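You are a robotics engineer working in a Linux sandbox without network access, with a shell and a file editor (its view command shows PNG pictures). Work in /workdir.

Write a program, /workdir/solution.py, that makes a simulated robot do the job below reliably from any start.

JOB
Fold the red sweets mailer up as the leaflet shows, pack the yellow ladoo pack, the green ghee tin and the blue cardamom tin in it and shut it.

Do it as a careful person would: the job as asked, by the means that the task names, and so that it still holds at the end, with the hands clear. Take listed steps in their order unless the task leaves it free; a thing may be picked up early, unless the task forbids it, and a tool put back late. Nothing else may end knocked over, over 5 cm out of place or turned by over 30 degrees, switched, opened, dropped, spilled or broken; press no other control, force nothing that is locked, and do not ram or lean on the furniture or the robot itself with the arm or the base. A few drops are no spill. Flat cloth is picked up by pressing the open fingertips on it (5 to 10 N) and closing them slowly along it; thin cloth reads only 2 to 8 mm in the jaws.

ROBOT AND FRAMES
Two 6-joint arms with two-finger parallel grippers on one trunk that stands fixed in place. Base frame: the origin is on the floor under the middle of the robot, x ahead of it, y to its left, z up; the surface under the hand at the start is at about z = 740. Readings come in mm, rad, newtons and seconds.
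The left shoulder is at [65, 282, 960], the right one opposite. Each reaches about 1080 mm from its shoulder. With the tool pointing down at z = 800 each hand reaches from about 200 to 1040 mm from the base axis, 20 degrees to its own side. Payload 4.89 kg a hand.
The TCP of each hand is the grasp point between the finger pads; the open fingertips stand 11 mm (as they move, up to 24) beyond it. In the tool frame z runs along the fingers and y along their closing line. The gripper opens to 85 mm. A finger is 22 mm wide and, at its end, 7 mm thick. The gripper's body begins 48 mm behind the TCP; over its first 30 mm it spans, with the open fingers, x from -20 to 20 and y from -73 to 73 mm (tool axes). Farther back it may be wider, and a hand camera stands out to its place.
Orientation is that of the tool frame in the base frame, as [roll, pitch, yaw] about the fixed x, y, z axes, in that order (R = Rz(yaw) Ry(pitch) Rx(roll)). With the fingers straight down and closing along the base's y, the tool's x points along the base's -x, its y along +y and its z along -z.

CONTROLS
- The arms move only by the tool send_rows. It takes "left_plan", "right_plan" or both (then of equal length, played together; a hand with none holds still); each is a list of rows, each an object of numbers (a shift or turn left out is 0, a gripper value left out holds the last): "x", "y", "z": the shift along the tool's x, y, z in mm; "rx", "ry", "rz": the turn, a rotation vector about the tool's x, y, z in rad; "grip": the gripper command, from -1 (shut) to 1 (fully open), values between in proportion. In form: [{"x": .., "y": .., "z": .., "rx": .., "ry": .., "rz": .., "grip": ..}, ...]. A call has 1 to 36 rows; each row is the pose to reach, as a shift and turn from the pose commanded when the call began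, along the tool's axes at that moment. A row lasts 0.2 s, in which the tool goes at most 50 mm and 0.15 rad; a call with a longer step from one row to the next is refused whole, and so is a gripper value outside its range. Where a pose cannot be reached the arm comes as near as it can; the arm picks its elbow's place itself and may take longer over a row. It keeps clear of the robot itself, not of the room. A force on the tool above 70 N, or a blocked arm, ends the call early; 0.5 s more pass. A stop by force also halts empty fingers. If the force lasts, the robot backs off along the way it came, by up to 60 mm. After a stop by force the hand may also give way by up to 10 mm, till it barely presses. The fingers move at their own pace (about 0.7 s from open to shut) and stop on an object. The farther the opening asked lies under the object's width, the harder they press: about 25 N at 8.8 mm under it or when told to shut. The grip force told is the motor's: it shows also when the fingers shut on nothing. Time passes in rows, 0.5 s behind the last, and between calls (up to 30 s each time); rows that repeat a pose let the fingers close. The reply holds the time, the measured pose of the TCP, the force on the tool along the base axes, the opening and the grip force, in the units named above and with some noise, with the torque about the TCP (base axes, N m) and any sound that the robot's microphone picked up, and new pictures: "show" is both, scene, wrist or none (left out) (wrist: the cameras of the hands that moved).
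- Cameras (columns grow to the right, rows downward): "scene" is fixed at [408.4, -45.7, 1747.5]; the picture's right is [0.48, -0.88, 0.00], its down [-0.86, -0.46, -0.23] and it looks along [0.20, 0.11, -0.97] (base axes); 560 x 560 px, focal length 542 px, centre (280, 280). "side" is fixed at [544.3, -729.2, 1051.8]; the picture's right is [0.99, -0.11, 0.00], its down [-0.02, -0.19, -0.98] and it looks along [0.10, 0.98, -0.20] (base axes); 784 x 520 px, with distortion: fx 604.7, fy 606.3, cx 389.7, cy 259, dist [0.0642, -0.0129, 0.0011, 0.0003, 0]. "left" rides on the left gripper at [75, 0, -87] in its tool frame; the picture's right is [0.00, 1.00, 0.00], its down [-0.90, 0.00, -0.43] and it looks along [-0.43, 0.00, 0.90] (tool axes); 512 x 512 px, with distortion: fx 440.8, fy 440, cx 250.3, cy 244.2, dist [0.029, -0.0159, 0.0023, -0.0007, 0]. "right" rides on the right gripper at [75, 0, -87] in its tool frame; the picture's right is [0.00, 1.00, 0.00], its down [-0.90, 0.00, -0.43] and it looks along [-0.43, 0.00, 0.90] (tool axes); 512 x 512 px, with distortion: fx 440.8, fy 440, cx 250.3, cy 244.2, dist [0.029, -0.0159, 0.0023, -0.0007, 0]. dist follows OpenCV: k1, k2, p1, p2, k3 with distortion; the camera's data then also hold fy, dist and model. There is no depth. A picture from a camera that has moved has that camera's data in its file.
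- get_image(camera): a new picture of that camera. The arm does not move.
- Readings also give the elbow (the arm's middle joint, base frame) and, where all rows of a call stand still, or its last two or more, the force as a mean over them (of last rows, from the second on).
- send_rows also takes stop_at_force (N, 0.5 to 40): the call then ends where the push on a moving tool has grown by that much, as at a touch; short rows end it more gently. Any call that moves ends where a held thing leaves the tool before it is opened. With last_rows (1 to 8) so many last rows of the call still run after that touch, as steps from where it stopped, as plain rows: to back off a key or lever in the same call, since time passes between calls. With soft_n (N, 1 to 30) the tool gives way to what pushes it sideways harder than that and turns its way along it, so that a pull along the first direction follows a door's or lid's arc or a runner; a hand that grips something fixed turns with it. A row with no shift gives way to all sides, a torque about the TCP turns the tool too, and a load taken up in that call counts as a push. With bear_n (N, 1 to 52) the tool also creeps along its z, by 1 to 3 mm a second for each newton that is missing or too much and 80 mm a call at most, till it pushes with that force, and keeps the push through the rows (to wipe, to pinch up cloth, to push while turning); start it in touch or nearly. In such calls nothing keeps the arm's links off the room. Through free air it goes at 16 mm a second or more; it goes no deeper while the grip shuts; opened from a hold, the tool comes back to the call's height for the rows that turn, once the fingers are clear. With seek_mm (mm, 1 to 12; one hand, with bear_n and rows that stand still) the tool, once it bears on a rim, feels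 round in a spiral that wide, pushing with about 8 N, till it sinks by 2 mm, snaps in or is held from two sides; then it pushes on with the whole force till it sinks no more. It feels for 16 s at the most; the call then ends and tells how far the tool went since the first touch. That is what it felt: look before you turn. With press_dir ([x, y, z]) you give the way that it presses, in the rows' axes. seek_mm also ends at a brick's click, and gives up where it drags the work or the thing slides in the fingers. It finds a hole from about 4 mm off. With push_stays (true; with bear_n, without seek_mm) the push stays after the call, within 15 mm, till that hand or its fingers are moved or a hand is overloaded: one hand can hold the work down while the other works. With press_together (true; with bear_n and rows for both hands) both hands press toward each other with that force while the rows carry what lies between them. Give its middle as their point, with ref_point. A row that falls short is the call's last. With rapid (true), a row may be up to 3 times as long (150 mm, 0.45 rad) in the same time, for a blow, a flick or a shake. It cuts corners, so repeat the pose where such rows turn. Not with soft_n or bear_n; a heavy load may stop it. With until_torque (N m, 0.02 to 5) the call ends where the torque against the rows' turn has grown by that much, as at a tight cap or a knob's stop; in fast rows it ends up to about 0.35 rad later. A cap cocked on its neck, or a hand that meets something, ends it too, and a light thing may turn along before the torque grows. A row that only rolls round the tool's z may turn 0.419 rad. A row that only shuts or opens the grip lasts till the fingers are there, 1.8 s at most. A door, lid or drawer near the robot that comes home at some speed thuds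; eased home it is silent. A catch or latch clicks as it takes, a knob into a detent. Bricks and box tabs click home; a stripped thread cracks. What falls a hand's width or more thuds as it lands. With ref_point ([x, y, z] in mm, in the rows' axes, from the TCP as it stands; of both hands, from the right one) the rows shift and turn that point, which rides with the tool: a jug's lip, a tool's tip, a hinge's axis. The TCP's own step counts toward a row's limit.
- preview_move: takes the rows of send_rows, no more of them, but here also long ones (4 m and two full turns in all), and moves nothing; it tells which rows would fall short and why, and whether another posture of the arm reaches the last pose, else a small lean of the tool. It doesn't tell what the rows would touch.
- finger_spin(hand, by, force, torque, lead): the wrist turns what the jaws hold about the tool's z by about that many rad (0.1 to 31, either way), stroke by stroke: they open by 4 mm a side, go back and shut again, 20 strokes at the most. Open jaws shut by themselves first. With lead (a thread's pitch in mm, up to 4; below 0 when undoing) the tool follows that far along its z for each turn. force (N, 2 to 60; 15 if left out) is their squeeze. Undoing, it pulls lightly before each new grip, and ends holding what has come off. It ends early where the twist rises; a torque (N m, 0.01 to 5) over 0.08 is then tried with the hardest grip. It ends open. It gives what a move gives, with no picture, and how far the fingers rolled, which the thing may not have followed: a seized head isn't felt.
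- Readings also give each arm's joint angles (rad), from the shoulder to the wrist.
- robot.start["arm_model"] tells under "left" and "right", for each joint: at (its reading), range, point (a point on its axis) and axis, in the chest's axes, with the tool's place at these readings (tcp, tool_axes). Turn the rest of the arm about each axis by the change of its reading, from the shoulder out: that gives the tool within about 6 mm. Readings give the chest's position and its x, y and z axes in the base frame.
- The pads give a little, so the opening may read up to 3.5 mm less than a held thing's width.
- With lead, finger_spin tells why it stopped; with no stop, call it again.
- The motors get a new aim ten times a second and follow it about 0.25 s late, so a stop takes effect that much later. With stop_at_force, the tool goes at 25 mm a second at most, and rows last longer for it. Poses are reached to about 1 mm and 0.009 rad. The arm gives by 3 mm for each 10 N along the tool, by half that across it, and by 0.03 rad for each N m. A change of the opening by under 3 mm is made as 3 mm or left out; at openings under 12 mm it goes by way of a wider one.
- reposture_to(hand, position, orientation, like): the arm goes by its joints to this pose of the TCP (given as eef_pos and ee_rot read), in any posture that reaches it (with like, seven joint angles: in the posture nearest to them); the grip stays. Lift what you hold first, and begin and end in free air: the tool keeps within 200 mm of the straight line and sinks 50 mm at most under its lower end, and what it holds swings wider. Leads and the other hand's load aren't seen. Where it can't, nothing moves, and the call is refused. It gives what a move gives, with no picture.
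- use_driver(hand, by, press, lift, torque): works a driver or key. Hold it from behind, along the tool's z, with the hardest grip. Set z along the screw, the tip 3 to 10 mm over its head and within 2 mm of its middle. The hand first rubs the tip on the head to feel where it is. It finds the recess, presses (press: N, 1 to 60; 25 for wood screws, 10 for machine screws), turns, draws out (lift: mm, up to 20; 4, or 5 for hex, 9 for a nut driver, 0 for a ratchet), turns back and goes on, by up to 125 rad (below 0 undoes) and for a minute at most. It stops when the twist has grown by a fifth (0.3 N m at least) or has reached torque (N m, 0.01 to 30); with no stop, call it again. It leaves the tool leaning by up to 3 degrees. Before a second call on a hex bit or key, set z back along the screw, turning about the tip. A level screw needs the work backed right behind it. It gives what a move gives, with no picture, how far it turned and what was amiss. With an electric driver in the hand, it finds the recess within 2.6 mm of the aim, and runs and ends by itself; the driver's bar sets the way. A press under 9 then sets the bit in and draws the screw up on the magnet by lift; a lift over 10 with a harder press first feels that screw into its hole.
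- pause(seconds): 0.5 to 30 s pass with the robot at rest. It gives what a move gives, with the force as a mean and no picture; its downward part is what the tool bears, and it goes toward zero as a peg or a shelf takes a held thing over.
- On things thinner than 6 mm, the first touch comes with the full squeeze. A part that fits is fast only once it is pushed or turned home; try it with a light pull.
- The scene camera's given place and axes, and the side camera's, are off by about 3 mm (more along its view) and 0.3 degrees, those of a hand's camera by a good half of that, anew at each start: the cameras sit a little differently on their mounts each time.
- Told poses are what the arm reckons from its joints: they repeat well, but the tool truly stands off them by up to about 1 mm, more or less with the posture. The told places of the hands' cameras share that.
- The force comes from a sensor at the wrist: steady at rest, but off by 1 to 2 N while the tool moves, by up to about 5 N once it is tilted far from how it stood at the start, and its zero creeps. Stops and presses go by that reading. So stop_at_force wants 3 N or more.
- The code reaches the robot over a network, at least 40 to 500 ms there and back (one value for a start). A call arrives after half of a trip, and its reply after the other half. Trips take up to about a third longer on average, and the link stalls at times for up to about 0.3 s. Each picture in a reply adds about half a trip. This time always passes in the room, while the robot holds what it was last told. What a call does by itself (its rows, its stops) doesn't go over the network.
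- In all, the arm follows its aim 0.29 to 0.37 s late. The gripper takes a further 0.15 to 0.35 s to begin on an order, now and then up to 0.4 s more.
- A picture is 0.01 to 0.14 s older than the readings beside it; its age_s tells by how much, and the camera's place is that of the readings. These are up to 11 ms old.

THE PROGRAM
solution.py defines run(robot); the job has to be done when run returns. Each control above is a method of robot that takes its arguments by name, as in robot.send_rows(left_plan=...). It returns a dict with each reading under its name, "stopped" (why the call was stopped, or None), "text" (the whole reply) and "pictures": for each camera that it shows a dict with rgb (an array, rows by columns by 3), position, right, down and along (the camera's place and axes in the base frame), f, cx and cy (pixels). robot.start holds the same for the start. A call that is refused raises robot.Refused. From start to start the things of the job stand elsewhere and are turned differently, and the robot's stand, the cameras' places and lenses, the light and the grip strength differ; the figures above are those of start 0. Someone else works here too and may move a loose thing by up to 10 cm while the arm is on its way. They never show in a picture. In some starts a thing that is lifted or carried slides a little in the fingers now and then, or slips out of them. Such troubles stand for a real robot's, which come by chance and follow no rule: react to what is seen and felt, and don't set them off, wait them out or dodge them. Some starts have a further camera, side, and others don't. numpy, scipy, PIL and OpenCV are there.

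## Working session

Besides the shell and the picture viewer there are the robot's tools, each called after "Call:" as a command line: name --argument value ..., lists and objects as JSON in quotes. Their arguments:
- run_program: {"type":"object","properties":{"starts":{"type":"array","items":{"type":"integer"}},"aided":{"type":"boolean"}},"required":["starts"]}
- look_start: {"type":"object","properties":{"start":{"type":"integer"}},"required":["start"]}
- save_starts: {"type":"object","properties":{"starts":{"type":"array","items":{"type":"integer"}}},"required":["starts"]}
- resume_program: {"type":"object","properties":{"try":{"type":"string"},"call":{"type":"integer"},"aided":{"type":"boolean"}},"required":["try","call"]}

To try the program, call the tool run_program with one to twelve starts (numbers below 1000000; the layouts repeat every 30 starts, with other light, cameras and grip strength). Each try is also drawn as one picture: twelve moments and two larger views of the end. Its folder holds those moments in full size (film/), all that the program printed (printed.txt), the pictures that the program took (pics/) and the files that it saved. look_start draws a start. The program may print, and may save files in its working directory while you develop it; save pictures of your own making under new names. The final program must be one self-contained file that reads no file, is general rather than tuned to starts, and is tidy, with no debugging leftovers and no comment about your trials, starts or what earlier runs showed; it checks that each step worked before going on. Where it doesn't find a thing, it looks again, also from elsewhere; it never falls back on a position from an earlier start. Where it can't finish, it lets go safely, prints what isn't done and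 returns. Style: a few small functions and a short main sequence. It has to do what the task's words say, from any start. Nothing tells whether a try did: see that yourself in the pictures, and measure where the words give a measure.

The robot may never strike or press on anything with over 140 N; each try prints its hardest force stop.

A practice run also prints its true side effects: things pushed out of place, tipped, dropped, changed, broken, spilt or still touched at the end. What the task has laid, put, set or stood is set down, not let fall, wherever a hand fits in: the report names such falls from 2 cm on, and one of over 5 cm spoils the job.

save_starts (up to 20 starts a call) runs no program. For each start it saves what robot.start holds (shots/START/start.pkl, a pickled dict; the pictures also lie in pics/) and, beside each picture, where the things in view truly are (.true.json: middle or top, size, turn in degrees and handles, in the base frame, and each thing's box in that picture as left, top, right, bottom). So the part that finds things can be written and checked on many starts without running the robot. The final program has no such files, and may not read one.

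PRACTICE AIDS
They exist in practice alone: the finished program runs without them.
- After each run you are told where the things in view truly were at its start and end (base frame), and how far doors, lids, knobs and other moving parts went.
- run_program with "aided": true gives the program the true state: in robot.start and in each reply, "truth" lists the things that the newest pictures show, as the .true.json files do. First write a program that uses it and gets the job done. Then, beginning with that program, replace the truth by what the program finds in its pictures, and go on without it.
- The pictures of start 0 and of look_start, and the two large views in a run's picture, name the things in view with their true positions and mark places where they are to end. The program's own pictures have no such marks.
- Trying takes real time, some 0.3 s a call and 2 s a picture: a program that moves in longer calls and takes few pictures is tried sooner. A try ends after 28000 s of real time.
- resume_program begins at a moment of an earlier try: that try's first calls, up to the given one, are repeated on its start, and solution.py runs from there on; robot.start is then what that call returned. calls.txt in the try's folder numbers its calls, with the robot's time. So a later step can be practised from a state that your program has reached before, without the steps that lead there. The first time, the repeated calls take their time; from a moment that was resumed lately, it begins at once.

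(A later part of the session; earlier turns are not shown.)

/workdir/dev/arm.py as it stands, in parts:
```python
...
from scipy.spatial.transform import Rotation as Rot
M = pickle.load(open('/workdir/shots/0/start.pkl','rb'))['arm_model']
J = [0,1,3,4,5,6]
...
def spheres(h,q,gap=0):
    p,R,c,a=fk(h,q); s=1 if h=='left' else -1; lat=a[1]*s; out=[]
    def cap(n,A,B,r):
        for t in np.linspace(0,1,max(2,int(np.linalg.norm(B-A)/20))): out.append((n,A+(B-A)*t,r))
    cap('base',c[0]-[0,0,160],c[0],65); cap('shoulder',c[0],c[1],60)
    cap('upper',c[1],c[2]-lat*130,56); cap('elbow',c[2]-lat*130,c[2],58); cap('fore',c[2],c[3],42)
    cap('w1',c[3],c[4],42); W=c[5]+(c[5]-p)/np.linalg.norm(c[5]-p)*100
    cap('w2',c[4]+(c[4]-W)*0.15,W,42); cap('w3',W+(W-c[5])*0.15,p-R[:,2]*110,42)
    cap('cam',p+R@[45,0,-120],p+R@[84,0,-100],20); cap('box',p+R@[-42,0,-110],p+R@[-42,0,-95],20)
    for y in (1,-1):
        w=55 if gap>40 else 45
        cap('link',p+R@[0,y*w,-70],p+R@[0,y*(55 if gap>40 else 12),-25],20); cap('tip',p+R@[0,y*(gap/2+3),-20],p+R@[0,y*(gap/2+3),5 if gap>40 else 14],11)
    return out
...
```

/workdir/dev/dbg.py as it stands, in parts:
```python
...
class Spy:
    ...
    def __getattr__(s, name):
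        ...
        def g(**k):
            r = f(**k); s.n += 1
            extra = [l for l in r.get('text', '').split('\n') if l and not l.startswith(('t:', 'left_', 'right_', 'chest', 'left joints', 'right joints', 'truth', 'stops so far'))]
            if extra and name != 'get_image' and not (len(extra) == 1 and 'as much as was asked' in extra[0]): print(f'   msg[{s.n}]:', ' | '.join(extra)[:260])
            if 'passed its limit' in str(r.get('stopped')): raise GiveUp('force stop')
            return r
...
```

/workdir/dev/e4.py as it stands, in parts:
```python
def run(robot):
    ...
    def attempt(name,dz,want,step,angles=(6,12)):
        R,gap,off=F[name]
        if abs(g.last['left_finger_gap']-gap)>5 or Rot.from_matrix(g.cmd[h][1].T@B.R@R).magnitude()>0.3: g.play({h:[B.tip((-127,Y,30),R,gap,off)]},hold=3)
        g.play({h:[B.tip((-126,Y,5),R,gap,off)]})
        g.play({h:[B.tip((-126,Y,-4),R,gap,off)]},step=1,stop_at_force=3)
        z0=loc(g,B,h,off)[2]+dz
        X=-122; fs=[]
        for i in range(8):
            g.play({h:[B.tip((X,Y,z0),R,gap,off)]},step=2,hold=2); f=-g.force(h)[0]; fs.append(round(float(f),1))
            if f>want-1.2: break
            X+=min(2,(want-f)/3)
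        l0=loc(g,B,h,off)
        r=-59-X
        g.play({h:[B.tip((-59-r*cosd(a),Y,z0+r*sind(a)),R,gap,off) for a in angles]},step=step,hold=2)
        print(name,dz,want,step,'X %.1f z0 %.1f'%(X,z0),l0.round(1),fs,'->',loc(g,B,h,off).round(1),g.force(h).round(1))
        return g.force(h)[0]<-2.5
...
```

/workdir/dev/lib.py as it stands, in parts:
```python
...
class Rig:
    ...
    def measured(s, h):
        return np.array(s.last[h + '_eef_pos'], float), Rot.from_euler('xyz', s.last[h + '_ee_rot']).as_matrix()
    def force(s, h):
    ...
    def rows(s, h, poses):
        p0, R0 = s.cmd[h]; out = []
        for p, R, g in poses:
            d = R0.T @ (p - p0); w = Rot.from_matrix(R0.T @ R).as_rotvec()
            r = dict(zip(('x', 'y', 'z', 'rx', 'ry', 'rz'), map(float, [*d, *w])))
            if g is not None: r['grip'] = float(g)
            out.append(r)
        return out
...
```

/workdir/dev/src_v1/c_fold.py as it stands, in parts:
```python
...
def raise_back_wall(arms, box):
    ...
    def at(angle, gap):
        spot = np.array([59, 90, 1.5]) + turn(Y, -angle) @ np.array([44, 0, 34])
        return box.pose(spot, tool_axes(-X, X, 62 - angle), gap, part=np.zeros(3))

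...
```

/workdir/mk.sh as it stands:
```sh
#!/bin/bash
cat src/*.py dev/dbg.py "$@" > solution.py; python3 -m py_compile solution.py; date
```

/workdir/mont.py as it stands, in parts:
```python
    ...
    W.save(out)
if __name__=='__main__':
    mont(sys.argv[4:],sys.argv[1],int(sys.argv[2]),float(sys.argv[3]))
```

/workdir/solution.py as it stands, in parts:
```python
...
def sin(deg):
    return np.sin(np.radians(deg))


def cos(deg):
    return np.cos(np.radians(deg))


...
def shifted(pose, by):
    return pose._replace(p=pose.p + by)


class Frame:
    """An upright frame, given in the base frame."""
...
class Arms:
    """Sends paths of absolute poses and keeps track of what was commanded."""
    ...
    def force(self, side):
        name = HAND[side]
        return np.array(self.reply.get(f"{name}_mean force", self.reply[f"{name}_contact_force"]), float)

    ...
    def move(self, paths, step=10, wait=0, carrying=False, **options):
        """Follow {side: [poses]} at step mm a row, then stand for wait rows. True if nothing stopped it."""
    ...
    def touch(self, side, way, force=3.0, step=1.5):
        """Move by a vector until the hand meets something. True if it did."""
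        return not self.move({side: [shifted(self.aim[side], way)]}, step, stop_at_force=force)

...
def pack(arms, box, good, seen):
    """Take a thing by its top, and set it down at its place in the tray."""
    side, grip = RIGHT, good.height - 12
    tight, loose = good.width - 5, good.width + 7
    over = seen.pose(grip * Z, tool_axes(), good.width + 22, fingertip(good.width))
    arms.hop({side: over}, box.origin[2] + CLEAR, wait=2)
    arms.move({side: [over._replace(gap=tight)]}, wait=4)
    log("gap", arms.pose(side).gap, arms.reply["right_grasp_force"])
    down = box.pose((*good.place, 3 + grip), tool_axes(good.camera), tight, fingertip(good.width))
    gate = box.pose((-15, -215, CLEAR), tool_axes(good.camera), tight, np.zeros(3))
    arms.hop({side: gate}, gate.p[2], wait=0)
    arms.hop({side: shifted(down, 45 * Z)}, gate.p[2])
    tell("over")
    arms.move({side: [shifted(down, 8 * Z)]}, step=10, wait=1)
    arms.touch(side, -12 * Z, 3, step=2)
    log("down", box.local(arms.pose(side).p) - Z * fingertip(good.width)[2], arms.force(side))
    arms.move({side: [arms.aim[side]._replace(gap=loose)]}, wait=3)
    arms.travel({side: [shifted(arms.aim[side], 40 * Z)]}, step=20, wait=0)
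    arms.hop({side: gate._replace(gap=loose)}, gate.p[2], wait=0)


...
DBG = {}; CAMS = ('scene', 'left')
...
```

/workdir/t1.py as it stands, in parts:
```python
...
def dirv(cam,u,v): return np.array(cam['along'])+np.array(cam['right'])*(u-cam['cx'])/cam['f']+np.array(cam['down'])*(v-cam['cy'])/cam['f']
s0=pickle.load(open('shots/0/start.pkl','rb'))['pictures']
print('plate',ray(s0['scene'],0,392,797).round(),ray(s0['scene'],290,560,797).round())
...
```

```bash
cd /workdir && cat > dev/dry.py <<'E'
"""fast dry run: python3 -m dev.dry bx by dx dy yaw ...  (board centre, box offset, yaw)"""
import sys, pickle, numpy as np
from scipy.spatial.transform import Rotation as Rot
import solution as S
START=pickle.load(open('/workdir/shots/0/start.pkl','rb'))
def nrm(v): return v/np.linalg.norm(v,axis=-1,keepdims=True)
def geom(s,p,R,gap):
    z=R[:,:,2]; W=p-242*z; base=np.array([60,420*s,960.]); d=W-base; r=np.hypot(d[:,0],d[:,1])
    phi=np.arctan2(d[:,1],d[:,0])+s*np.arcsin(np.clip(112/r,-1,1))
    n=np.stack([-np.sin(phi),np.cos(phi),0*phi],1); u=np.stack([np.cos(phi),np.sin(phi),0*phi],1)
    a5=nrm(np.cross(z,n)); c4=W-100*a5; e=c4-base; a=(e*u).sum(1); b=e[:,2]; D=np.hypot(a,b)
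    q3=np.arccos(np.clip((D*D-425**2-392**2)/(2*425*392),-1,1)); q2=np.arctan2(a,b)-np.arctan2(392*np.sin(q3),425+392*np.cos(q3))
    q4=np.degrees(q2+q3-np.arctan2((a5*u).sum(1),a5[:,2]))+90; q5=np.degrees(np.arccos((n*z).sum(1)))
    x=R[:,:,0]; q6=np.degrees(np.unwrap(np.arctan2((np.cross(-a5,x)*z).sum(1),(-a5*x).sum(1))))
    m={'far':817-D,'q2':np.degrees(q2)+95,'q3':164-np.degrees(q3),'q4':np.minimum(q4+66,273-q4),'q5':np.minimum(q5,180-q5)-10,'q6':175-abs(q6),'r':r-130}
    lat=n*s; sh=base-138*lat; el=base+425*(u*np.sin(q2)[:,None]+[0,0,1]*np.cos(q2)[:,None])+7*lat; c3=c4+127*lat
    out=[]
    def cap(nm,A,B,rr,k):
        for t in np.linspace(0,1,k): out.append((nm,A+(B-A)*t+0*p,rr))
    T=lambda x,y,zz:p+R[:,:,0]*x+R[:,:,1]*np.reshape(y,(-1,1))+z*np.reshape(zz,(-1,1))
    cap('base',base-[0,0,160],base,65,4); cap('shoulder',base,sh,60,4); cap('upper',sh,el-130*lat,56,14); cap('elbow',el-130*lat,el,58,4); cap('fore',el,c3,42,12)
    cap('w1',c3,c4,42,4); cap('w2',c4+(c4-W)*0.15,W,42,4); cap('w3',W-15*z,p-110*z,42,5); cap('cam',T(45,0,-120),T(84,0,-100),20,3); cap('box',T(-42,0,-110),T(-42,0,-95),20,2)
    wide=gap>40
    for y in (1,-1):
        cap('link',T(0,y*np.where(wide,55,45),-70),T(0,y*np.where(wide,55,12),-25),20,3); cap('tip',T(0,y*(gap/2+3),-20),T(0,y*(gap/2+3),np.where(wide,5,14)),11,3)
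    return m,np.array([o[0] for o in out]),np.stack([o[1] for o in out],1),np.array([o[2] for o in out])
class Fake:
    Refused=Exception
    def __init__(s):
        s.start=START
        s.P={h:(np.array(s.start[h+'_eef_pos']),Rot.from_euler('xyz',s.start[h+'_ee_rot']).as_matrix(),85.) for h in ('left','right')}
        s.t=0; s.rows=[]; s.calls=0
    def reply(s,stopped=None):
        r={'stopped':stopped,'text':'heard: click, click','pictures':{}}
        for h,(p,R,g) in s.P.items():
            r[h+'_eef_pos']=p.tolist(); r[h+'_ee_rot']=Rot.from_matrix(R).as_euler('xyz').tolist(); r[h+'_finger_gap']=max(g,3); r[h+'_contact_force']=[0,0,0]; r[h+'_grasp_force']=0; r[h+'_torque']=[0,0,0]
        return r
    def get_image(s,camera): return s.reply()
    def send_rows(s,left_plan=None,right_plan=None,**k):
        pl={h:p for h,p in (('left',left_plan),('right',right_plan)) if p}; P0=dict(s.P); n=len(next(iter(pl.values())))
        f=sys._getframe(); who=[]
        while f:
            if f.f_code.co_filename.endswith('solution.py') and f.f_code.co_name not in('move','travel','hop','touch','bear','g','lean_on','run'): who.append(f.f_code.co_name)
            f=f.f_back
        key='>'.join(who[::-1])
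        if 'stop_at_force' in k: n=max(1,n//2)
        for i in range(n):
            for h,p in pl.items():
                r=p[i]; p0,R0,_=P0[h]
                new=(p0+R0@[r['x'],r['y'],r['z']],R0@Rot.from_rotvec([r['rx'],r['ry'],r['rz']]).as_matrix(),(r['grip']+1)*42.5)
                assert np.linalg.norm(new[0]-s.P[h][0])<50.01 and np.trace(new[1]@s.P[h][1].T)>1+2*np.cos(0.1501)
                s.P[h]=new
            s.rows.append((key,dict(s.P)))
        s.t+=0.2*n+0.8; s.calls+=1
        return s.reply('force' if 'stop_at_force' in k else None)
def judge(rows,board,lim=20):
    keys=np.array([r[0] for r in rows]); G={}; res={}
    def note(kind,v,what=None,limit=lim):
        for k in dict.fromkeys(keys):
            i=np.flatnonzero(keys==k); j=i[v[i].argmin()]
            if v[j]<limit: res.setdefault(str(k),[]).append(f"{kind}={v[j]:.0f}"+(f"({what(j)})" if what else ''))
    for h,s in (('left',1),('right',-1)):
        G[h]=m,N,C,r=geom(s,*[np.array([x[1][h][k] for x in rows]) for k in range(3)])
        for k,v in m.items(): note(h[0].upper()+k,v,limit=lim if k in('far','r') else 5)
        a=np.isin(N,('base','shoulder','upper')); b=~a&~np.isin(N,('elbow','fore'))
        d=np.linalg.norm(C[:,a,None]-C[:,None,b],axis=3)-r[a][:,None]-r[b]
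        note(h[0].upper()+'self',d.min((1,2)),lambda j:N[b][d[j].min(0).argmin()],5)
        b=~np.isin(N,('base','shoulder')); c=C[:,b]
        for nm,d in (('plate',np.hypot(np.maximum(0,c[...,0]-205),np.maximum(0,c[...,2]-800))-r[b]),('pole',np.hypot(c[...,0]-60,c[...,1])-r[b]-20),
                     ('leaflet',(board[0]+262+0.577*(np.minimum(c[...,2],1060)-740)-c[...,0])*0.866-r[b]+np.maximum(0,c[...,2]-1060)),('table',np.where(np.isin(N[b],('tip','link')),99,c[...,2]-752-r[b]))):
            note(h[0].upper()+nm,d.min(1),lambda j:N[b][d[j].argmin()],10 if nm=='table' else lim)
    (_,N,A,r),(_,_,B,_)=G['left'],G['right']; k=~np.isin(N,('base','shoulder')); N=N[k]; r=r[k]
    d=np.linalg.norm(A[:,k,None].astype('f4')-B[:,None,k].astype('f4'),axis=3)-r[:,None]-r
    note('arms',d.min((1,2)),lambda j:'/'.join(N[list(np.unravel_index(d[j].argmin(),d[j].shape))]),12)
    return res
def dry(bx,by,dx,dy,yaw,fn=None,show=True):
    f=Fake(); S.DBG.update(quiet=True,box=S.Frame((bx+dx,by+dy,752),yaw)); S.log=lambda *a:None; S.tell=lambda *a,**k:None
    S.Arms.lean_on=lambda self,side,direction,force,idle,first,**k:(self.move({side:[S.shifted(self.aim[side],first*direction)]},wait=8),force)[1]
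    (fn or S.run)(f); res=judge(f.rows,(bx,by))
    if show:
        print('board',bx,by,'box',bx+dx,by+dy,yaw,'time %.0f'%f.t,'calls',f.calls)
        for k,v in res.items(): print('    ',k,' '.join(v))
    return res
if __name__=='__main__':
    a=list(map(float,sys.argv[1:]))
    for i in range(0,len(a),5): dry(*a[i:i+5])
E
time python3 -m dev.dry 684 145 -84 74 1  524 160 -80 85 0  524 160 -62 75 -15 684 77 -80 85 0  684 77 -85 90 15  581 198 -70 75 -10 524 0 -65 85 -10
```

```text
   msg[1]: heard: click, click
   msg[2]: heard: click, click
   msg[3]: heard: click, click
   msg[4]: heard: click, click
   msg[5]: heard: click, click
   msg[6]: heard: click, click
   msg[7]: heard: click, click
   msg[8]: heard: click, click
   msg[9]: heard: click, click
   msg[10]: heard: click, click
   msg[11]: heard: click, click
   msg[12]: heard: click, click
   msg[13]: heard: click, click
   msg[14]: heard: click, click
   msg[15]: heard: click, click
   msg[16]: heard: click, click
   msg[17]: heard: click, click
   msg[18]: heard: click, click
   msg[19]: heard: click, click
   msg[20]: heard: click, click
   msg[21]: heard: click, click
   msg[22]: heard: click, click
   msg[23]: heard: click, click
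   msg[24]: heard: click, click
   msg[25]: heard: click, click
   msg[26]: heard: click, click
   msg[27]: heard: click, click
   msg[28]: heard: click, click
   msg[29]: heard: click, click
   msg[30]: heard: click, click
   msg[31]: heard: click, click
   msg[32]: heard: click, click
   msg[33]: heard: click, click
   msg[34]: heard: click, click
   msg[35]: heard: click, click
   msg[36]: heard: click, click
   msg[37]: heard: click, click
   msg[38]: heard: click, click
   msg[39]: heard: click, click
   msg[40]: heard: click, click
   msg[41]: heard: click, click
   msg[42]: heard: click, click
   msg[43]: heard: click, click
   msg[44]: heard: click, click
   msg[45]: heard: click, click
   msg[46]: heard: click, click
   msg[47]: heard: click, click
   msg[48]: heard: click, click
   msg[49]: heard: click, click
   msg[50]: heard: click, click
   msg[51]: heard: click, click
   msg[52]: heard: click, click
   msg[53]: heard: click, click
   msg[54]: heard: click, click
   msg[55]: heard: click, click
   msg[56]: heard: click, click
   msg[57]: heard: click, click
   msg[58]: heard: click, click
   msg[59]: heard: click, click
   msg[60]: heard: click, click
   msg[61]: heard: click, click
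   msg[62]: heard: click, click
   msg[63]: heard: click, click
   msg[64]: heard: click, click
   msg[65]: heard: click, click
   msg[66]: heard: click, click
   msg[67]: heard: click, click
   msg[68]: heard: click, click
   msg[69]: heard: click, click
   msg[70]: heard: click, click
   msg[71]: heard: click, click
   msg[72]: heard: click, click
   msg[73]: heard: click, click
   msg[74]: heard: click, click
   msg[75]: heard: click, click
   msg[76]: heard: click, click
   msg[77]: heard: click, click
   msg[78]: heard: click, click
   msg[79]: heard: click, click
   msg[80]: heard: click, click
   msg[81]: heard: click, click
   msg[82]: heard: click, click
   msg[83]: heard: click, click
   msg[84]: heard: click, click
   msg[85]: heard: click, click
   msg[86]: heard: click, click
   msg[87]: heard: click, click
   msg[88]: heard: click, click
   msg[89]: heard: click, click
   msg[90]: heard: click, click
   msg[91]: heard: click, click
   msg[92]: heard: click, click
   msg[93]: heard: click, click
   msg[94]: heard: click, click
   msg[95]: heard: click, click
   msg[96]: heard: click, click
   msg[97]: heard: click, click
   msg[98]: heard: click, click
   msg[99]: heard: click, click
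   msg[100]: heard: click, click
   msg[101]: heard: click, click
   msg[102]: heard: click, click
   msg[103]: heard: click, click
   msg[104]: heard: click, click
   msg[105]: heard: click, click
   msg[106]: heard: click, click
   msg[107]: heard: click, click
   msg[108]: heard: click, click
   msg[109]: heard: click, click
   msg[110]: heard: click, click
   msg[111]: heard: click, click
   msg[112]: heard: click, click
   msg[113]: heard: click, click
   msg[114]: heard: click, click
   msg[115]: heard: click, click
   msg[116]: heard: click, click
   msg[117]: heard: click, click
   msg[118]: heard: click, click
   msg[119]: heard: click, click
   msg[120]: heard: click, click
   msg[121]: heard: click, click
   msg[122]: heard: click, click
   msg[123]: heard: click, click
   msg[124]: heard: click, click
   msg[125]: heard: click, click
   msg[126]: heard: click, click
   msg[127]: heard: click, click
   msg[128]: heard: click, click
   msg[129]: heard: click, click
   msg[130]: heard: click, click
   msg[131]: heard: click, click
   msg[132]: heard: click, click
   msg[133]: heard: click, click
   msg[134]: heard: click, click
   msg[135]: heard: click, click
   msg[136]: heard: click, click
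   msg[137]: heard: click, click
   msg[138]: heard: click, click
   msg[139]: heard: click, click
   msg[140]: heard: click, click
   msg[141]: heard: click, click
   msg[142]: heard: click, click
   msg[143]: heard: click, click
   msg[144]: heard: click, click
   msg[145]: heard: click, click
   msg[146]: heard: click, click
   msg[147]: heard: click, click
   msg[148]: heard: click, click
   msg[149]: heard: click, click
   msg[150]: heard: click, click
   msg[151]: heard: click, click
   msg[152]: heard: click, click
   msg[153]: heard: click, click
   msg[154]: heard: click, click
   msg[155]: heard: click, click
   msg[156]: heard: click, click
   msg[157]: heard: click, click
   msg[158]: heard: click, click
   msg[159]: heard: click, click
   msg[160]: heard: click, click
   msg[161]: heard: click, click
   msg[162]: heard: click, click
   msg[163]: heard: click, click
   msg[164]: heard: click, click
   msg[165]: heard: click, click
   msg[166]: heard: click, click
   msg[167]: heard: click, click
   msg[168]: heard: click, click
   msg[169]: heard: click, click
   msg[170]: heard: click, click
   msg[171]: heard: click, click
   msg[172]: heard: click, click
   msg[173]: heard: click, click
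board 684.0 145.0 box 600.0 219.0 1.0 time 427 calls 173
     raise_back_wall Lfar=0
     roll_wall arms=0(box/link)
   msg[1]: heard: click, click
   msg[2]: heard: click, click
   msg[3]: heard: click, click
   msg[4]: heard: click, click
   msg[5]: heard: click, click
   msg[6]: heard: click, click
   msg[7]: heard: click, click
   msg[8]: heard: click, click
   msg[9]: heard: click, click
   msg[10]: heard: click, click
   msg[11]: heard: click, click
   msg[12]: heard: click, click
   msg[13]: heard: click, click
   msg[14]: heard: click, click
   msg[15]: heard: click, click
   msg[16]: heard: click, click
   msg[17]: heard: click, click
   msg[18]: heard: click, click
   msg[19]: heard: click, click
   msg[20]: heard: click, click
   msg[21]: heard: click, click
   msg[22]: heard: click, click
   msg[23]: heard: click, click
   msg[24]: heard: click, click
   msg[25]: heard: click, click
   msg[26]: heard: click, click
   msg[27]: heard: click, click
   msg[28]: heard: click, click
   msg[29]: heard: click, click
   msg[30]: heard: click, click
   msg[31]: heard: click, click
   msg[32]: heard: click, click
   msg[33]: heard: click, click
   msg[34]: heard: click, click
   msg[35]: heard: click, click
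   msg[36]: heard: click, click
   msg[37]: heard: click, click
   msg[38]: heard: click, click
   msg[39]: heard: click, click
   msg[40]: heard: click, click
   msg[41]: heard: click, click
   msg[42]: heard: click, click
   msg[43]: heard: click, click
   msg[44]: heard: click, click
   msg[45]: heard: click, click
   msg[46]: heard: click, click
   msg[47]: heard: click, click
   msg[48]: heard: click, click
   msg[49]: heard: click, click
   msg[50]: heard: click, click
   msg[51]: heard: click, click
   msg[52]: heard: click, click
   msg[53]: heard: click, click
   msg[54]: heard: click, click
   msg[55]: heard: click, click
   msg[56]: heard: click, click
   msg[57]: heard: click, click
   msg[58]: heard: click, click
   msg[59]: heard: click, click
   msg[60]: heard: click, click
   msg[61]: heard: click, click
   msg[62]: heard: click, click
   msg[63]: heard: click, click
   msg[64]: heard: click, click
   msg[65]: heard: click, click
   msg[66]: heard: click, click
   msg[67]: heard: click, click
   msg[68]: heard: click, click
   msg[69]: heard: click, click
   msg[70]: heard: click, click
   msg[71]: heard: click, click
   msg[72]: heard: click, click
   msg[73]: heard: click, click
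   msg[74]: heard: click, click
   msg[75]: heard: click, click
   msg[76]: heard: click, click
   msg[77]: heard: click, click
   msg[78]: heard: click, click
   msg[79]: heard: click, click
   msg[80]: heard: click, click
   msg[81]: heard: click, click
   msg[82]: heard: click, click
   msg[83]: heard: click, click
   msg[84]: heard: click, click
   msg[85]: heard: click, click
   msg[86]: heard: click, click
   msg[87]: heard: click, click
   msg[88]: heard: click, click
   msg[89]: heard: click, click
   msg[90]: heard: click, click
   msg[91]: heard: click, click
   msg[92]: heard: click, click
   msg[93]: heard: click, click
   msg[94]: heard: click, click
   msg[95]: heard: click, click
   msg[96]: heard: click, click
   msg[97]: heard: click, click
   msg[98]: heard: click, click
   msg[99]: heard: click, click
   msg[100]: heard: click, click
   msg[101]: heard: click, click
   msg[102]: heard: click, click
   msg[103]: heard: click, click
   msg[104]: heard: click, click
   msg[105]: heard: click, click
   msg[106]: heard: click, click
   msg[107]: heard: click, click
   msg[108]: heard: click, click
   msg[109]: heard: click, click
   msg[110]: heard: click, click
   msg[111]: heard: click, click
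   msg[112]: heard: click, click
   msg[113]: heard: click, click
   msg[114]: heard: click, click
   msg[115]: heard: click, click
   msg[116]: heard: click, click
   msg[117]: heard: click, click
   msg[118]: heard: click, click
   msg[119]: heard: click, click
   msg[120]: heard: click, click
   msg[121]: heard: click, click
   msg[122]: heard: click, click
   msg[123]: heard: click, click
   msg[124]: heard: click, click
   msg[125]: heard: click, click
   msg[126]: heard: click, click
   msg[127]: heard: click, click
   msg[128]: heard: click, click
   msg[129]: heard: click, click
   msg[130]: heard: click, click
   msg[131]: heard: click, click
   msg[132]: heard: click, click
   msg[133]: heard: click, click
   msg[134]: heard: click, click
   msg[135]: heard: click, click
   msg[136]: heard: click, click
   msg[137]: heard: click, click
   msg[138]: heard: click, click
   msg[139]: heard: click, click
   msg[140]: heard: click, click
   msg[141]: heard: click, click
   msg[142]: heard: click, click
   msg[143]: heard: click, click
   msg[144]: heard: click, click
   msg[145]: heard: click, click
   msg[146]: heard: click, click
   msg[147]: heard: click, click
   msg[148]: heard: click, click
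   msg[149]: heard: click, click
   msg[150]: heard: click, click
   msg[151]: heard: click, click
   msg[152]: heard: click, click
   msg[153]: heard: click, click
   msg[154]: heard: click, click
   msg[155]: heard: click, click
   msg[156]: heard: click, click
   msg[157]: heard: click, click
   msg[158]: heard: click, click
   msg[159]: heard: click, click
   msg[160]: heard: click, click
   msg[161]: heard: click, click
   msg[162]: heard: click, click
   msg[163]: heard: click, click
   msg[164]: heard: click, click
   msg[165]: heard: click, click
   msg[166]: heard: click, click
   msg[167]: heard: click, click
   msg[168]: heard: click, click
   msg[169]: heard: click, click
   msg[170]: heard: click, click
   msg[171]: heard: click, click
   msg[172]: heard: click, click
   msg[173]: heard: click, click
board 524.0 160.0 box 444.0 245.0 0.0 time 429 calls 173
     fold_over>loosen Lq3=3
     fold_front_ear Lq3=-10 Lself=-62(w2)
     crease_tuck Lq4=-9 Lplate=7(w2)
     roll_wall arms=0(box/link)
   msg[1]: heard: click, click
   msg[2]: heard: click, click
   msg[3]: heard: click, click
   msg[4]: heard: click, click
   msg[5]: heard: click, click
   msg[6]: heard: click, click
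   msg[7]: heard: click, click
   msg[8]: heard: click, click
   msg[9]: heard: click, click
   msg[10]: heard: click, click
   msg[11]: heard: click, click
   msg[12]: heard: click, click
   msg[13]: heard: click, click
   msg[14]: heard: click, click
   msg[15]: heard: click, click
   msg[16]: heard: click, click
   msg[17]: heard: click, click
   msg[18]: heard: click, click
   msg[19]: heard: click, click
   msg[20]: heard: click, click
   msg[21]: heard: click, click
   msg[22]: heard: click, click
   msg[23]: heard: click, click
   msg[24]: heard: click, click
   msg[25]: heard: click, click
   msg[26]: heard: click, click
   msg[27]: heard: click, click
   msg[28]: heard: click, click
   msg[29]: heard: click, click
   msg[30]: heard: click, click
   msg[31]: heard: click, click
   msg[32]: heard: click, click
   msg[33]: heard: click, click
   msg[34]: heard: click, click
   msg[35]: heard: click, click
   msg[36]: heard: click, click
   msg[37]: heard: click, click
   msg[38]: heard: click, click
   msg[39]: heard: click, click
   msg[40]: heard: click, click
   msg[41]: heard: click, click
   msg[42]: heard: click, click
   msg[43]: heard: click, click
   msg[44]: heard: click, click
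   msg[45]: heard: click, click
   msg[46]: heard: click, click
   msg[47]: heard: click, click
   msg[48]: heard: click, click
   msg[49]: heard: click, click
   msg[50]: heard: click, click
   msg[51]: heard: click, click
   msg[52]: heard: click, click
   msg[53]: heard: click, click
   msg[54]: heard: click, click
   msg[55]: heard: click, click
   msg[56]: heard: click, click
   msg[57]: heard: click, click
   msg[58]: heard: click, click
   msg[59]: heard: click, click
   msg[60]: heard: click, click
   msg[61]: heard: click, click
   msg[62]: heard: click, click
   msg[63]: heard: click, click
   msg[64]: heard: click, click
   msg[65]: heard: click, click
   msg[66]: heard: click, click
   msg[67]: heard: click, click
   msg[68]: heard: click, click
   msg[69]: heard: click, click
   msg[70]: heard: click, click
   msg[71]: heard: click, click
   msg[72]: heard: click, click
   msg[73]: heard: click, click
   msg[74]: heard: click, click
   msg[75]: heard: click, click
   msg[76]: heard: click, click
   msg[77]: heard: click, click
   msg[78]: heard: click, click
   msg[79]: heard: click, click
   msg[80]: heard: click, click
   msg[81]: heard: click, click
   msg[82]: heard: click, click
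   msg[83]: heard: click, click
   msg[84]: heard: click, click
   msg[85]: heard: click, click
   msg[86]: heard: click, click
   msg[87]: heard: click, click
   msg[88]: heard: click, click
   msg[89]: heard: click, click
   msg[90]: heard: click, click
   msg[91]: heard: click, click
   msg[92]: heard: click, click
   msg[93]: heard: click, click
   msg[94]: heard: click, click
   msg[95]: heard: click, click
   msg[96]: heard: click, click
   msg[97]: heard: click, click
   msg[98]: heard: click, click
   msg[99]: heard: click, click
   msg[100]: heard: click, click
   msg[101]: heard: click, click
   msg[102]: heard: click, click
   msg[103]: heard: click, click
   msg[104]: heard: click, click
   msg[105]: heard: click, click
   msg[106]: heard: click, click
   msg[107]: heard: click, click
   msg[108]: heard: click, click
   msg[109]: heard: click, click
< truncated lines 464-778 >
..., click
   msg[71]: heard: click, click
   msg[72]: heard: click, click
   msg[73]: heard: click, click
   msg[74]: heard: click, click
   msg[75]: heard: click, click
   msg[76]: heard: click, click
   msg[77]: heard: click, click
   msg[78]: heard: click, click
   msg[79]: heard: click, click
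   msg[80]: heard: click, click
   msg[81]: heard: click, click
   msg[82]: heard: click, click
   msg[83]: heard: click, click
   msg[84]: heard: click, click
   msg[85]: heard: click, click
   msg[86]: heard: click, click
   msg[87]: heard: click, click
   msg[88]: heard: click, click
   msg[89]: heard: click, click
   msg[90]: heard: click, click
   msg[91]: heard: click, click
   msg[92]: heard: click, click
   msg[93]: heard: click, click
   msg[94]: heard: click, click
   msg[95]: heard: click, click
   msg[96]: heard: click, click
   msg[97]: heard: click, click
   msg[98]: heard: click, click
   msg[99]: heard: click, click
   msg[100]: heard: click, click
   msg[101]: heard: click, click
   msg[102]: heard: click, click
   msg[103]: heard: click, click
   msg[104]: heard: click, click
   msg[105]: heard: click, click
   msg[106]: heard: click, click
   msg[107]: heard: click, click
   msg[108]: heard: click, click
   msg[109]: heard: click, click
   msg[110]: heard: click, click
   msg[111]: heard: click, click
   msg[112]: heard: click, click
   msg[113]: heard: click, click
   msg[114]: heard: click, click
   msg[115]: heard: click, click
   msg[116]: heard: click, click
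   msg[117]: heard: click, click
   msg[118]: heard: click, click
   msg[119]: heard: click, click
   msg[120]: heard: click, click
   msg[121]: heard: click, click
   msg[122]: heard: click, click
   msg[123]: heard: click, click
   msg[124]: heard: click, click
   msg[125]: heard: click, click
   msg[126]: heard: click, click
   msg[127]: heard: click, click
   msg[128]: heard: click, click
   msg[129]: heard: click, click
   msg[130]: heard: click, click
   msg[131]: heard: click, click
   msg[132]: heard: click, click
   msg[133]: heard: click, click
   msg[134]: heard: click, click
   msg[135]: heard: click, click
   msg[136]: heard: click, click
   msg[137]: heard: click, click
   msg[138]: heard: click, click
   msg[139]: heard: click, click
   msg[140]: heard: click, click
   msg[141]: heard: click, click
   msg[142]: heard: click, click
   msg[143]: heard: click, click
   msg[144]: heard: click, click
   msg[145]: heard: click, click
   msg[146]: heard: click, click
   msg[147]: heard: click, click
   msg[148]: heard: click, click
   msg[149]: heard: click, click
   msg[150]: heard: click, click
   msg[151]: heard: click, click
   msg[152]: heard: click, click
   msg[153]: heard: click, click
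   msg[154]: heard: click, click
   msg[155]: heard: click, click
   msg[156]: heard: click, click
   msg[157]: heard: click, click
   msg[158]: heard: click, click
   msg[159]: heard: click, click
   msg[160]: heard: click, click
   msg[161]: heard: click, click
   msg[162]: heard: click, click
   msg[163]: heard: click, click
   msg[164]: heard: click, click
   msg[165]: heard: click, click
   msg[166]: heard: click, click
   msg[167]: heard: click, click
   msg[168]: heard: click, click
   msg[169]: heard: click, click
   msg[170]: heard: click, click
   msg[171]: heard: click, click
   msg[172]: heard: click, click
   msg[173]: heard: click, click
board 684.0 77.0 box 599.0 167.0 15.0 time 429 calls 173
     roll_wall arms=0(box/link)
   msg[1]: heard: click, click
   msg[2]: heard: click, click
   msg[3]: heard: click, click
   msg[4]: heard: click, click
   msg[5]: heard: click, click
   msg[6]: heard: click, click
   msg[7]: heard: click, click
   msg[8]: heard: click, click
   msg[9]: heard: click, click
   msg[10]: heard: click, click
   msg[11]: heard: click, click
   msg[12]: heard: click, click
   msg[13]: heard: click, click
   msg[14]: heard: click, click
   msg[15]: heard: click, click
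   msg[16]: heard: click, click
   msg[17]: heard: click, click
   msg[18]: heard: click, click
   msg[19]: heard: click, click
   msg[20]: heard: click, click
   msg[21]: heard: click, click
   msg[22]: heard: click, click
   msg[23]: heard: click, click
   msg[24]: heard: click, click
   msg[25]: heard: click, click
   msg[26]: heard: click, click
   msg[27]: heard: click, click
   msg[28]: heard: click, click
   msg[29]: heard: click, click
   msg[30]: heard: click, click
   msg[31]: heard: click, click
   msg[32]: heard: click, click
   msg[33]: heard: click, click
   msg[34]: heard: click, click
   msg[35]: heard: click, click
   msg[36]: heard: click, click
   msg[37]: heard: click, click
   msg[38]: heard: click, click
   msg[39]: heard: click, click
   msg[40]: heard: click, click
   msg[41]: heard: click, click
   msg[42]: heard: click, click
   msg[43]: heard: click, click
   msg[44]: heard: click, click
   msg[45]: heard: click, click
   msg[46]: heard: click, click
   msg[47]: heard: click, click
   msg[48]: heard: click, click
   msg[49]: heard: click, click
   msg[50]: heard: click, click
   msg[51]: heard: click, click
   msg[52]: heard: click, click
   msg[53]: heard: click, click
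   msg[54]: heard: click, click
   msg[55]: heard: click, click
   msg[56]: heard: click, click
   msg[57]: heard: click, click
   msg[58]: heard: click, click
   msg[59]: heard: click, click
   msg[60]: heard: click, click
   msg[61]: heard: click, click
   msg[62]: heard: click, click
   msg[63]: heard: click, click
   msg[64]: heard: click, click
   msg[65]: heard: click, click
   msg[66]: heard: click, click
   msg[67]: heard: click, click
   msg[68]: heard: click, click
   msg[69]: heard: click, click
   msg[70]: heard: click, click
   msg[71]: heard: click, click
   msg[72]: heard: click, click
   msg[73]: heard: click, click
   msg[74]: heard: click, click
   msg[75]: heard: click, click
   msg[76]: heard: click, click
   msg[77]: heard: click, click
   msg[78]: heard: click, click
   msg[79]: heard: click, click
   msg[80]: heard: click, click
   msg[81]: heard: click, click
   msg[82]: heard: click, click
   msg[83]: heard: click, click
   msg[84]: heard: click, click
   msg[85]: heard: click, click
   msg[86]: heard: click, click
   msg[87]: heard: click, click
   msg[88]: heard: click, click
   msg[89]: heard: click, click
   msg[90]: heard: click, click
   msg[91]: heard: click, click
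   msg[92]: heard: click, click
   msg[93]: heard: click, click
   msg[94]: heard: click, click
   msg[95]: heard: click, click
   msg[96]: heard: click, click
   msg[97]: heard: click, click
   msg[98]: heard: click, click
   msg[99]: heard: click, click
   msg[100]: heard: click, click
   msg[101]: heard: click, click
   msg[102]: heard: click, click
   msg[103]: heard: click, click
   msg[104]: heard: click, click
   msg[105]: heard: click, click
   msg[106]: heard: click, click
   msg[107]: heard: click, click
   msg[108]: heard: click, click
   msg[109]: heard: click, click
   msg[110]: heard: click, click
   msg[111]: heard: click, click
   msg[112]: heard: click, click
   msg[113]: heard: click, click
   msg[114]: heard: click, click
   msg[115]: heard: click, click
   msg[116]: heard: click, click
   msg[117]: heard: click, click
   msg[118]: heard: click, click
   msg[119]: heard: click, click
   msg[120]: heard: click, click
   msg[121]: heard: click, click
   msg[122]: heard: click, click
   msg[123]: heard: click, click
   msg[124]: heard: click, click
   msg[125]: heard: click, click
   msg[126]: heard: click, click
   msg[127]: heard: click, click
   msg[128]: heard: click, click
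   msg[129]: heard: click, click
   msg[130]: heard: click, click
   msg[131]: heard: click, click
   msg[132]: heard: click, click
   msg[133]: heard: click, click
   msg[134]: heard: click, click
   msg[135]: heard: click, click
   msg[136]: heard: click, click
   msg[137]: heard: click, click
   msg[138]: heard: click, click
   msg[139]: heard: click, click
   msg[140]: heard: click, click
   msg[141]: heard: click, click
   msg[142]: heard: click, click
   msg[143]: heard: click, click
   msg[144]: heard: click, click
   msg[145]: heard: click, click
   msg[146]: heard: click, click
   msg[147]: heard: click, click
   msg[148]: heard: click, click
   msg[149]: heard: click, click
   msg[150]: heard: click, click
   msg[151]: heard: click, click
   msg[152]: heard: click, click
   msg[153]: heard: click, click
   msg[154]: heard: click, click
   msg[155]: heard: click, click
   msg[156]: heard: click, click
   msg[157]: heard: click, click
   msg[158]: heard: click, click
   msg[159]: heard: click, click
   msg[160]: heard: click, click
   msg[161]: heard: click, click
   msg[162]: heard: click, click
   msg[163]: heard: click, click
   msg[164]: heard: click, click
   msg[165]: heard: click, click
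   msg[166]: heard: click, click
   msg[167]: heard: click, click
   msg[168]: heard: click, click
   msg[169]: heard: click, click
   msg[170]: heard: click, click
   msg[171]: heard: click, click
   msg[172]: heard: click, click
   msg[173]: heard: click, click
board 581.0 198.0 box 511.0 273.0 -10.0 time 427 calls 173
     fold_front_ear Lq3=5
     crease_tuck Lq4=-3
     fold_over Rpole=6(elbow)
     roll_wall arms=0(box/link)
   msg[1]: heard: click, click
   msg[2]: heard: click, click
   msg[3]: heard: click, click
   msg[4]: heard: click, click
   msg[5]: heard: click, click
   msg[6]: heard: click, click
   msg[7]: heard: click, click
   msg[8]: heard: click, click
   msg[9]: heard: click, click
   msg[10]: heard: click, click
   msg[11]: heard: click, click
   msg[12]: heard: click, click
   msg[13]: heard: click, click
   msg[14]: heard: click, click
   msg[15]: heard: click, click
   msg[16]: heard: click, click
   msg[17]: heard: click, click
   msg[18]: heard: click, click
   msg[19]: heard: click, click
   msg[20]: heard: click, click
   msg[21]: heard: click, click
   msg[22]: heard: click, click
   msg[23]: heard: click, click
   msg[24]: heard: click, click
   msg[25]: heard: click, click
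   msg[26]: heard: click, click
   msg[27]: heard: click, click
   msg[28]: heard: click, click
   msg[29]: heard: click, click
   msg[30]: heard: click, click
   msg[31]: heard: click, click
   msg[32]: heard: click, click
   msg[33]: heard: click, click
   msg[34]: heard: click, click
   msg[35]: heard: click, click
   msg[36]: heard: click, click
   msg[37]: heard: click, click
   msg[38]: heard: click, click
   msg[39]: heard: click, click
   msg[40]: heard: click, click
   msg[41]: heard: click, click
   msg[42]: heard: click, click
   msg[43]: heard: click, click
   msg[44]: heard: click, click
   msg[45]: heard: click, click
   msg[46]: heard: click, click
   msg[47]: heard: click, click
   msg[48]: heard: click, click
   msg[49]: heard: click, click
   msg[50]: heard: click, click
   msg[51]: heard: click, click
   msg[52]: heard: click, click
   msg[53]: heard: click, click
   msg[54]: heard: click, click
   msg[55]: heard: click, click
   msg[56]: heard: click, click
   msg[57]: heard: click, click
   msg[58]: heard: click, click
   msg[59]: heard: click, click
   msg[60]: heard: click, click
   msg[61]: heard: click, click
   msg[62]: heard: click, click
   msg[63]: heard: click, click
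   msg[64]: heard: click, click
   msg[65]: heard: click, click
   msg[66]: heard: click, click
   msg[67]: heard: click, click
   msg[68]: heard: click, click
   msg[69]: heard: click, click
   msg[70]: heard: click, click
   msg[71]: heard: click, click
   msg[72]: heard: click, click
   msg[73]: heard: click, click
   msg[74]: heard: click, click
   msg[75]: heard: click, click
   msg[76]: heard: click, click
   msg[77]: heard: click, click
   msg[78]: heard: click, click
   msg[79]: heard: click, click
   msg[80]: heard: click, click
   msg[81]: heard: click, click
   msg[82]: heard: click, click
   msg[83]: heard: click, click
   msg[84]: heard: click, click
   msg[85]: heard: click, click
   msg[86]: heard: click, click
   msg[87]: heard: click, click
   msg[88]: heard: click, click
   msg[89]: heard: click, click
   msg[90]: heard: click, click
   msg[91]: heard: click, click
   msg[92]: heard: click, click
   msg[93]: heard: click, click
   msg[94]: heard: click, click
   msg[95]: heard: click, click
   msg[96]: heard: click, click
   msg[97]: heard: click, click
   msg[98]: heard: click, click
   msg[99]: heard: click, click
   msg[100]: heard: click, click
   msg[101]: heard: click, click
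   msg[102]: heard: click, click
   msg[103]: heard: click, click
   msg[104]: heard: click, click
   msg[105]: heard: click, click
   msg[106]: heard: click, click
   msg[107]: heard: click, click
   msg[108]: heard: click, click
   msg[109]: heard: click, click
   msg[110]: heard: click, click
   msg[111]: heard: click, click
   msg[112]: heard: click, click
   msg[113]: heard: click, click
   msg[114]: heard: click, click
   msg[115]: heard: click, click
   msg[116]: heard: click, click
   msg[117]: heard: click, click
   msg[118]: heard: click, click
   msg[119]: heard: click, click
   msg[120]: heard: click, click
   msg[121]: heard: click, click
   msg[122]: heard: click, click
   msg[123]: heard: click, click
   msg[124]: heard: click, click
   msg[125]: heard: click, click
   msg[126]: heard: click, click
   msg[127]: heard: click, click
   msg[128]: heard: click, click
   msg[129]: heard: click, click
   msg[130]: heard: click, click
   msg[131]: heard: click, click
   msg[132]: heard: click, click
   msg[133]: heard: click, click
   msg[134]: heard: click, click
   msg[135]: heard: click, click
   msg[136]: heard: click, click
   msg[137]: heard: click, click
   msg[138]: heard: click, click
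   msg[139]: heard: click, click
   msg[140]: heard: click, click
   msg[141]: heard: click, click
   msg[142]: heard: click, click
   msg[143]: heard: click, click
   msg[144]: heard: click, click
   msg[145]: heard: click, click
   msg[146]: heard: click, click
   msg[147]: heard: click, click
   msg[148]: heard: click, click
   msg[149]: heard: click, click
   msg[150]: heard: click, click
   msg[151]: heard: click, click
   msg[152]: heard: click, click
   msg[153]: heard: click, click
   msg[154]: heard: click, click
   msg[155]: heard: click, click
   msg[156]: heard: click, click
   msg[157]: heard: click, click
   msg[158]: heard: click, click
   msg[159]: heard: click, click
   msg[160]: heard: click, click
   msg[161]: heard: click, click
   msg[162]: heard: click, click
   msg[163]: heard: click, click
   msg[164]: heard: click, click
   msg[165]: heard: click, click
   msg[166]: heard: click, click
   msg[167]: heard: click, click
   msg[168]: heard: click, click
   msg[169]: heard: click, click
   msg[170]: heard: click, click
   msg[171]: heard: click, click
   msg[172]: heard: click, click
   msg[173]: heard: click, click
board 524.0 0.0 box 459.0 85.0 -10.0 time 427 calls 173
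     fold_front_ear Lq3=5
     roll_wall arms=0(box/link)
real	0m3.537s
user	0m3.189s
sys	0m0.493s
```

```bash
cd /workdir && sed -i "s/if extra and name != 'get_image' and not/if extra and name != 'get_image' and not DBG.get('quiet') and not/" dev/dbg.py && sed -i 's/tool_axes(-X, X, 62 - angle)/tool_axes(-X, X, 58 - angle)/' src/c_fold.py && ./mk.sh dev/m1.py && cat > dev/search.py <<'E'
import sys,itertools
from dev.dry import *
from multiprocessing import Pool
def one(a):
    res=dry(*a,show=False)
    bad=[f'{k}:{x}' for k,v in res.items() for x in v if not k.startswith('crease_tuck') and 'box/link' not in x]
    return a,bad
if __name__=='__main__':
    boards=[(524,0),(524,160),(581,200),(632,43),(684,77),(684,145)]
    with Pool(2) as P:
        for b in boards:
            out=P.map(one,[(*b,dx,dy,yaw) for dx in (-82,-60) for dy in (50,85) for yaw in (-20,-10,0,10,20)])
            print(b)
            for a,bad in out: print('   ',a[2:],' '.join(bad)[:150] or 'OK')
E
python3 -m dev.search
```

```text
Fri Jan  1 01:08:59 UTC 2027
(524, 0)
    (-82, 50, -20) fold_front_ear:Rplate=18(link)
    (-82, 50, -10) OK
    (-82, 50, 0) OK
    (-82, 50, 10) OK
    (-82, 50, 20) fold_front_ear:Lplate=18(link)
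    (-82, 85, -20) fold_front_ear:Lq3=4 fold_front_ear:Rplate=18(link)
    (-82, 85, -10) fold_front_ear:Lq3=3
    (-82, 85, 0) fold_front_ear:Lq3=3
    (-82, 85, 10) OK
    (-82, 85, 20) fold_front_ear:Lplate=18(link)
    (-60, 50, -20) OK
    (-60, 50, -10) OK
    (-60, 50, 0) OK
    (-60, 50, 10) OK
    (-60, 50, 20) OK
    (-60, 85, -20) OK
    (-60, 85, -10) OK
    (-60, 85, 0) OK
    (-60, 85, 10) OK
    (-60, 85, 20) OK
(524, 160)
    (-82, 50, -20) fold_front_ear:Lq3=-1 fold_front_ear:Lself=-6(w2) fold_front_ear:Rplate=18(link)
    (-82, 50, -10) fold_front_ear:Lq3=-6 fold_front_ear:Lself=-38(w2)
    (-82, 50, 0) fold_over>loosen:Lq3=5 fold_front_ear:Lq3=-9 fold_front_ear:Lself=-55(w2)
    (-82, 50, 10) fold_over>loosen:Lq3=4 fold_front_ear:Lq3=-9 fold_front_ear:Lself=-55(w2)
    (-82, 50, 20) fold_front_ear:Lq3=-6 fold_front_ear:Lself=-36(w2) fold_front_ear:Lplate=18(link)
    (-82, 85, -20) fold_front_ear:Lq3=-0 fold_front_ear:Lself=-3(w2) fold_front_ear:Rplate=18(link) fold_front_ear:arms=-6(upper/w3) fold_over>loosen:Rpole=20(elbow) fol
    (-82, 85, -10) fold_front_ear:Lq3=-6 fold_front_ear:Lself=-39(w2) fold_front_ear:arms=8(upper/w3) fold_over:Rpole=19(elbow)
    (-82, 85, 0) fold_over>loosen:Lq3=3 fold_front_ear:Lq3=-10 fold_front_ear:Lself=-63(w2) let_go:Lq3=5
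    (-82, 85, 10) fold_over>loosen:Lq3=2 fold_front_ear:Lq3=-12 fold_front_ear:Lself=-70(w2) let_go:Lq3=4
    (-82, 85, 20) fold_over>loosen:Lq3=3 fold_front_ear:Lq3=-10 fold_front_ear:Lself=-60(w2) fold_front_ear:Lplate=18(link) let_go:Lq3=5
    (-60, 50, -20) fold_front_ear:Lq3=3 fold_over:Rpole=18(elbow)
    (-60, 50, -10) fold_front_ear:Lq3=-2 fold_front_ear:Lself=-15(w2)
    (-60, 50, 0) fold_front_ear:Lq3=-5 fold_front_ear:Lself=-35(w2)
    (-60, 50, 10) fold_front_ear:Lq3=-6 fold_front_ear:Lself=-36(w2)
    (-60, 50, 20) fold_front_ear:Lq3=-3 fold_front_ear:Lself=-21(w2)
    (-60, 85, -20) fold_front_ear:Lq3=3 fold_front_ear:arms=8(upper/w3) fold_over:Rpole=2(elbow)
    (-60, 85, -10) fold_front_ear:Lq3=-3 fold_front_ear:Lself=-18(w2) fold_over:Rpole=17(elbow)
    (-60, 85, 0) fold_front_ear:Lq3=-7 fold_front_ear:Lself=-44(w2)
    (-60, 85, 10) fold_over>loosen:Lq3=5 fold_front_ear:Lq3=-8 fold_front_ear:Lself=-53(w2)
    (-60, 85, 20) fold_front_ear:Lq3=-7 fold_front_ear:Lself=-44(w2)
(581, 200)
    (-82, 50, -20) fold_over:Rpole=1(elbow)
    (-82, 50, -10) fold_front_ear:Lq3=3 fold_over:Rpole=14(elbow)
    (-82, 50, 0) fold_front_ear:Lq3=-1 fold_front_ear:Lself=-9(w2)
    (-82, 50, 10) fold_front_ear:Lq3=-3 fold_front_ear:Lself=-21(w2)
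    (-82, 50, 20) fold_front_ear:Lq3=-3 fold_front_ear:Lself=-17(w2)
    (-82, 85, -20) fold_over>loosen:Rpole=14(elbow) fold_over:Rpole=-14(elbow) fold_front_ear:Rpole=5(elbow) fold_front_ear:arms=7(upper/w3)
    (-82, 85, -10) fold_front_ear:Lq3=3 fold_front_ear:Rpole=19(elbow) fold_over:Rpole=-0(elbow)
    (-82, 85, 0) fold_front_ear:Lq3=-2 fold_front_ear:Lself=-11(w2) fold_over:Rpole=13(elbow)
    (-82, 85, 10) fold_front_ear:Lq3=-5 fold_front_ear:Lself=-30(w2)
    (-82, 85, 20) fold_front_ear:Lq3=-5 fold_front_ear:Lself=-33(w2)
    (-60, 50, -20) fold_over:Rpole=4(elbow)
    (-60, 50, -10) fold_over:Rpole=16(elbow)
    (-60, 50, 0) fold_front_ear:Lq3=2
    (-60, 50, 10) fold_front_ear:Lq3=0 fold_front_ear:Lself=1(w2)
    (-60, 50, 20) fold_front_ear:Lq3=1 fold_front_ear:Lself=4(w2)
    (-60, 85, -20) pack:Rfar=17 fold_over:Rpole=-9(elbow) fold_front_ear:Rpole=7(elbow)
    (-60, 85, -10) pack:Rfar=20 fold_over:Rpole=3(elbow)
    (-60, 85, 0) fold_front_ear:Lq3=2 fold_over:Rpole=16(elbow)
    (-60, 85, 10) fold_front_ear:Lq3=-1 fold_front_ear:Lself=-7(w2)
    (-60, 85, 20) fold_front_ear:Lq3=-2 fold_front_ear:Lself=-11(w2)
(632, 43)
    (-82, 50, -20) raise_back_wall:Lfar=-16
    (-82, 50, -10) raise_back_wall:Lfar=6
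    (-82, 50, 0) OK
    (-82, 50, 10) OK
    (-82, 50, 20) OK
    (-82, 85, -20) raise_back_wall:Lfar=-2
    (-82, 85, -10) raise_back_wall:Lfar=17
    (-82, 85, 0) OK
    (-82, 85, 10) OK
    (-82, 85, 20) OK
    (-60, 50, -20) raise_back_wall:Lfar=-36
    (-60, 50, -10) raise_back_wall:Lfar=-15
    (-60, 50, 0) raise_back_wall:Lfar=13
    (-60, 50, 10) OK
    (-60, 50, 20) OK
    (-60, 85, -20) raise_back_wall:Lfar=-23
    (-60, 85, -10) raise_back_wall:Lfar=-4
    (-60, 85, 0) OK
    (-60, 85, 10) OK
    (-60, 85, 20) OK
(684, 77)
    (-82, 50, -20) raise_back_wall:Lfar=-51
    (-82, 50, -10) raise_back_wall:Lfar=-33
    (-82, 50, 0) raise_back_wall:Lfar=-8
    (-82, 50, 10) OK
    (-82, 50, 20) OK
    (-82, 85, -20) raise_back_wall:Lfar=-40
    (-82, 85, -10) raise_back_wall:Lfar=-23
    (-82, 85, 0) raise_back_wall:Lfar=-1
    (-82, 85, 10) OK
    (-82, 85, 20) OK
    (-60, 50, -20) raise_back_wall:Lfar=-72
    (-60, 50, -10) raise_back_wall:Lfar=-54
    (-60, 50, 0) raise_back_wall:Lfar=-29
    (-60, 50, 10) raise_back_wall:Lfar=2
    (-60, 50, 20) OK
    (-60, 85, -20) raise_back_wall:Lfar=-60
    (-60, 85, -10) raise_back_wall:Lfar=-45
    (-60, 85, 0) raise_back_wall:Lfar=-22
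    (-60, 85, 10) raise_back_wall:Lfar=7
    (-60, 85, 20) OK
(684, 145)
    (-82, 50, -20) raise_back_wall:Lfar=-30
    (-82, 50, -10) raise_back_wall:Lfar=-16
    (-82, 50, 0) raise_back_wall:Lfar=5
    (-82, 50, 10) OK
    (-82, 50, 20) OK
    (-82, 85, -20) raise_back_wall:Lfar=-21 pack:Rfar=15
    (-82, 85, -10) raise_back_wall:Lfar=-9 pack:Rfar=18
    (-82, 85, 0) raise_back_wall:Lfar=10
    (-82, 85, 10) OK
    (-82, 85, 20) OK
    (-60, 50, -20) raise_back_wall:Lfar=-51
    (-60, 50, -10) raise_back_wall:Lfar=-37
    (-60, 50, 0) raise_back_wall:Lfar=-16
    (-60, 50, 10) raise_back_wall:Lfar=10
    (-60, 50, 20) OK
    (-60, 85, -20) raise_back_wall:Lfar=-42 pack:Rfar=1
    (-60, 85, -10) raise_back_wall:Lfar=-30 pack:Rfar=5
    (-60, 85, 0) raise_back_wall:Lfar=-12 pack:Rfar=9
    (-60, 85, 10) raise_back_wall:Lfar=13 pack:Rfar=15
    (-60, 85, 20) OK
```

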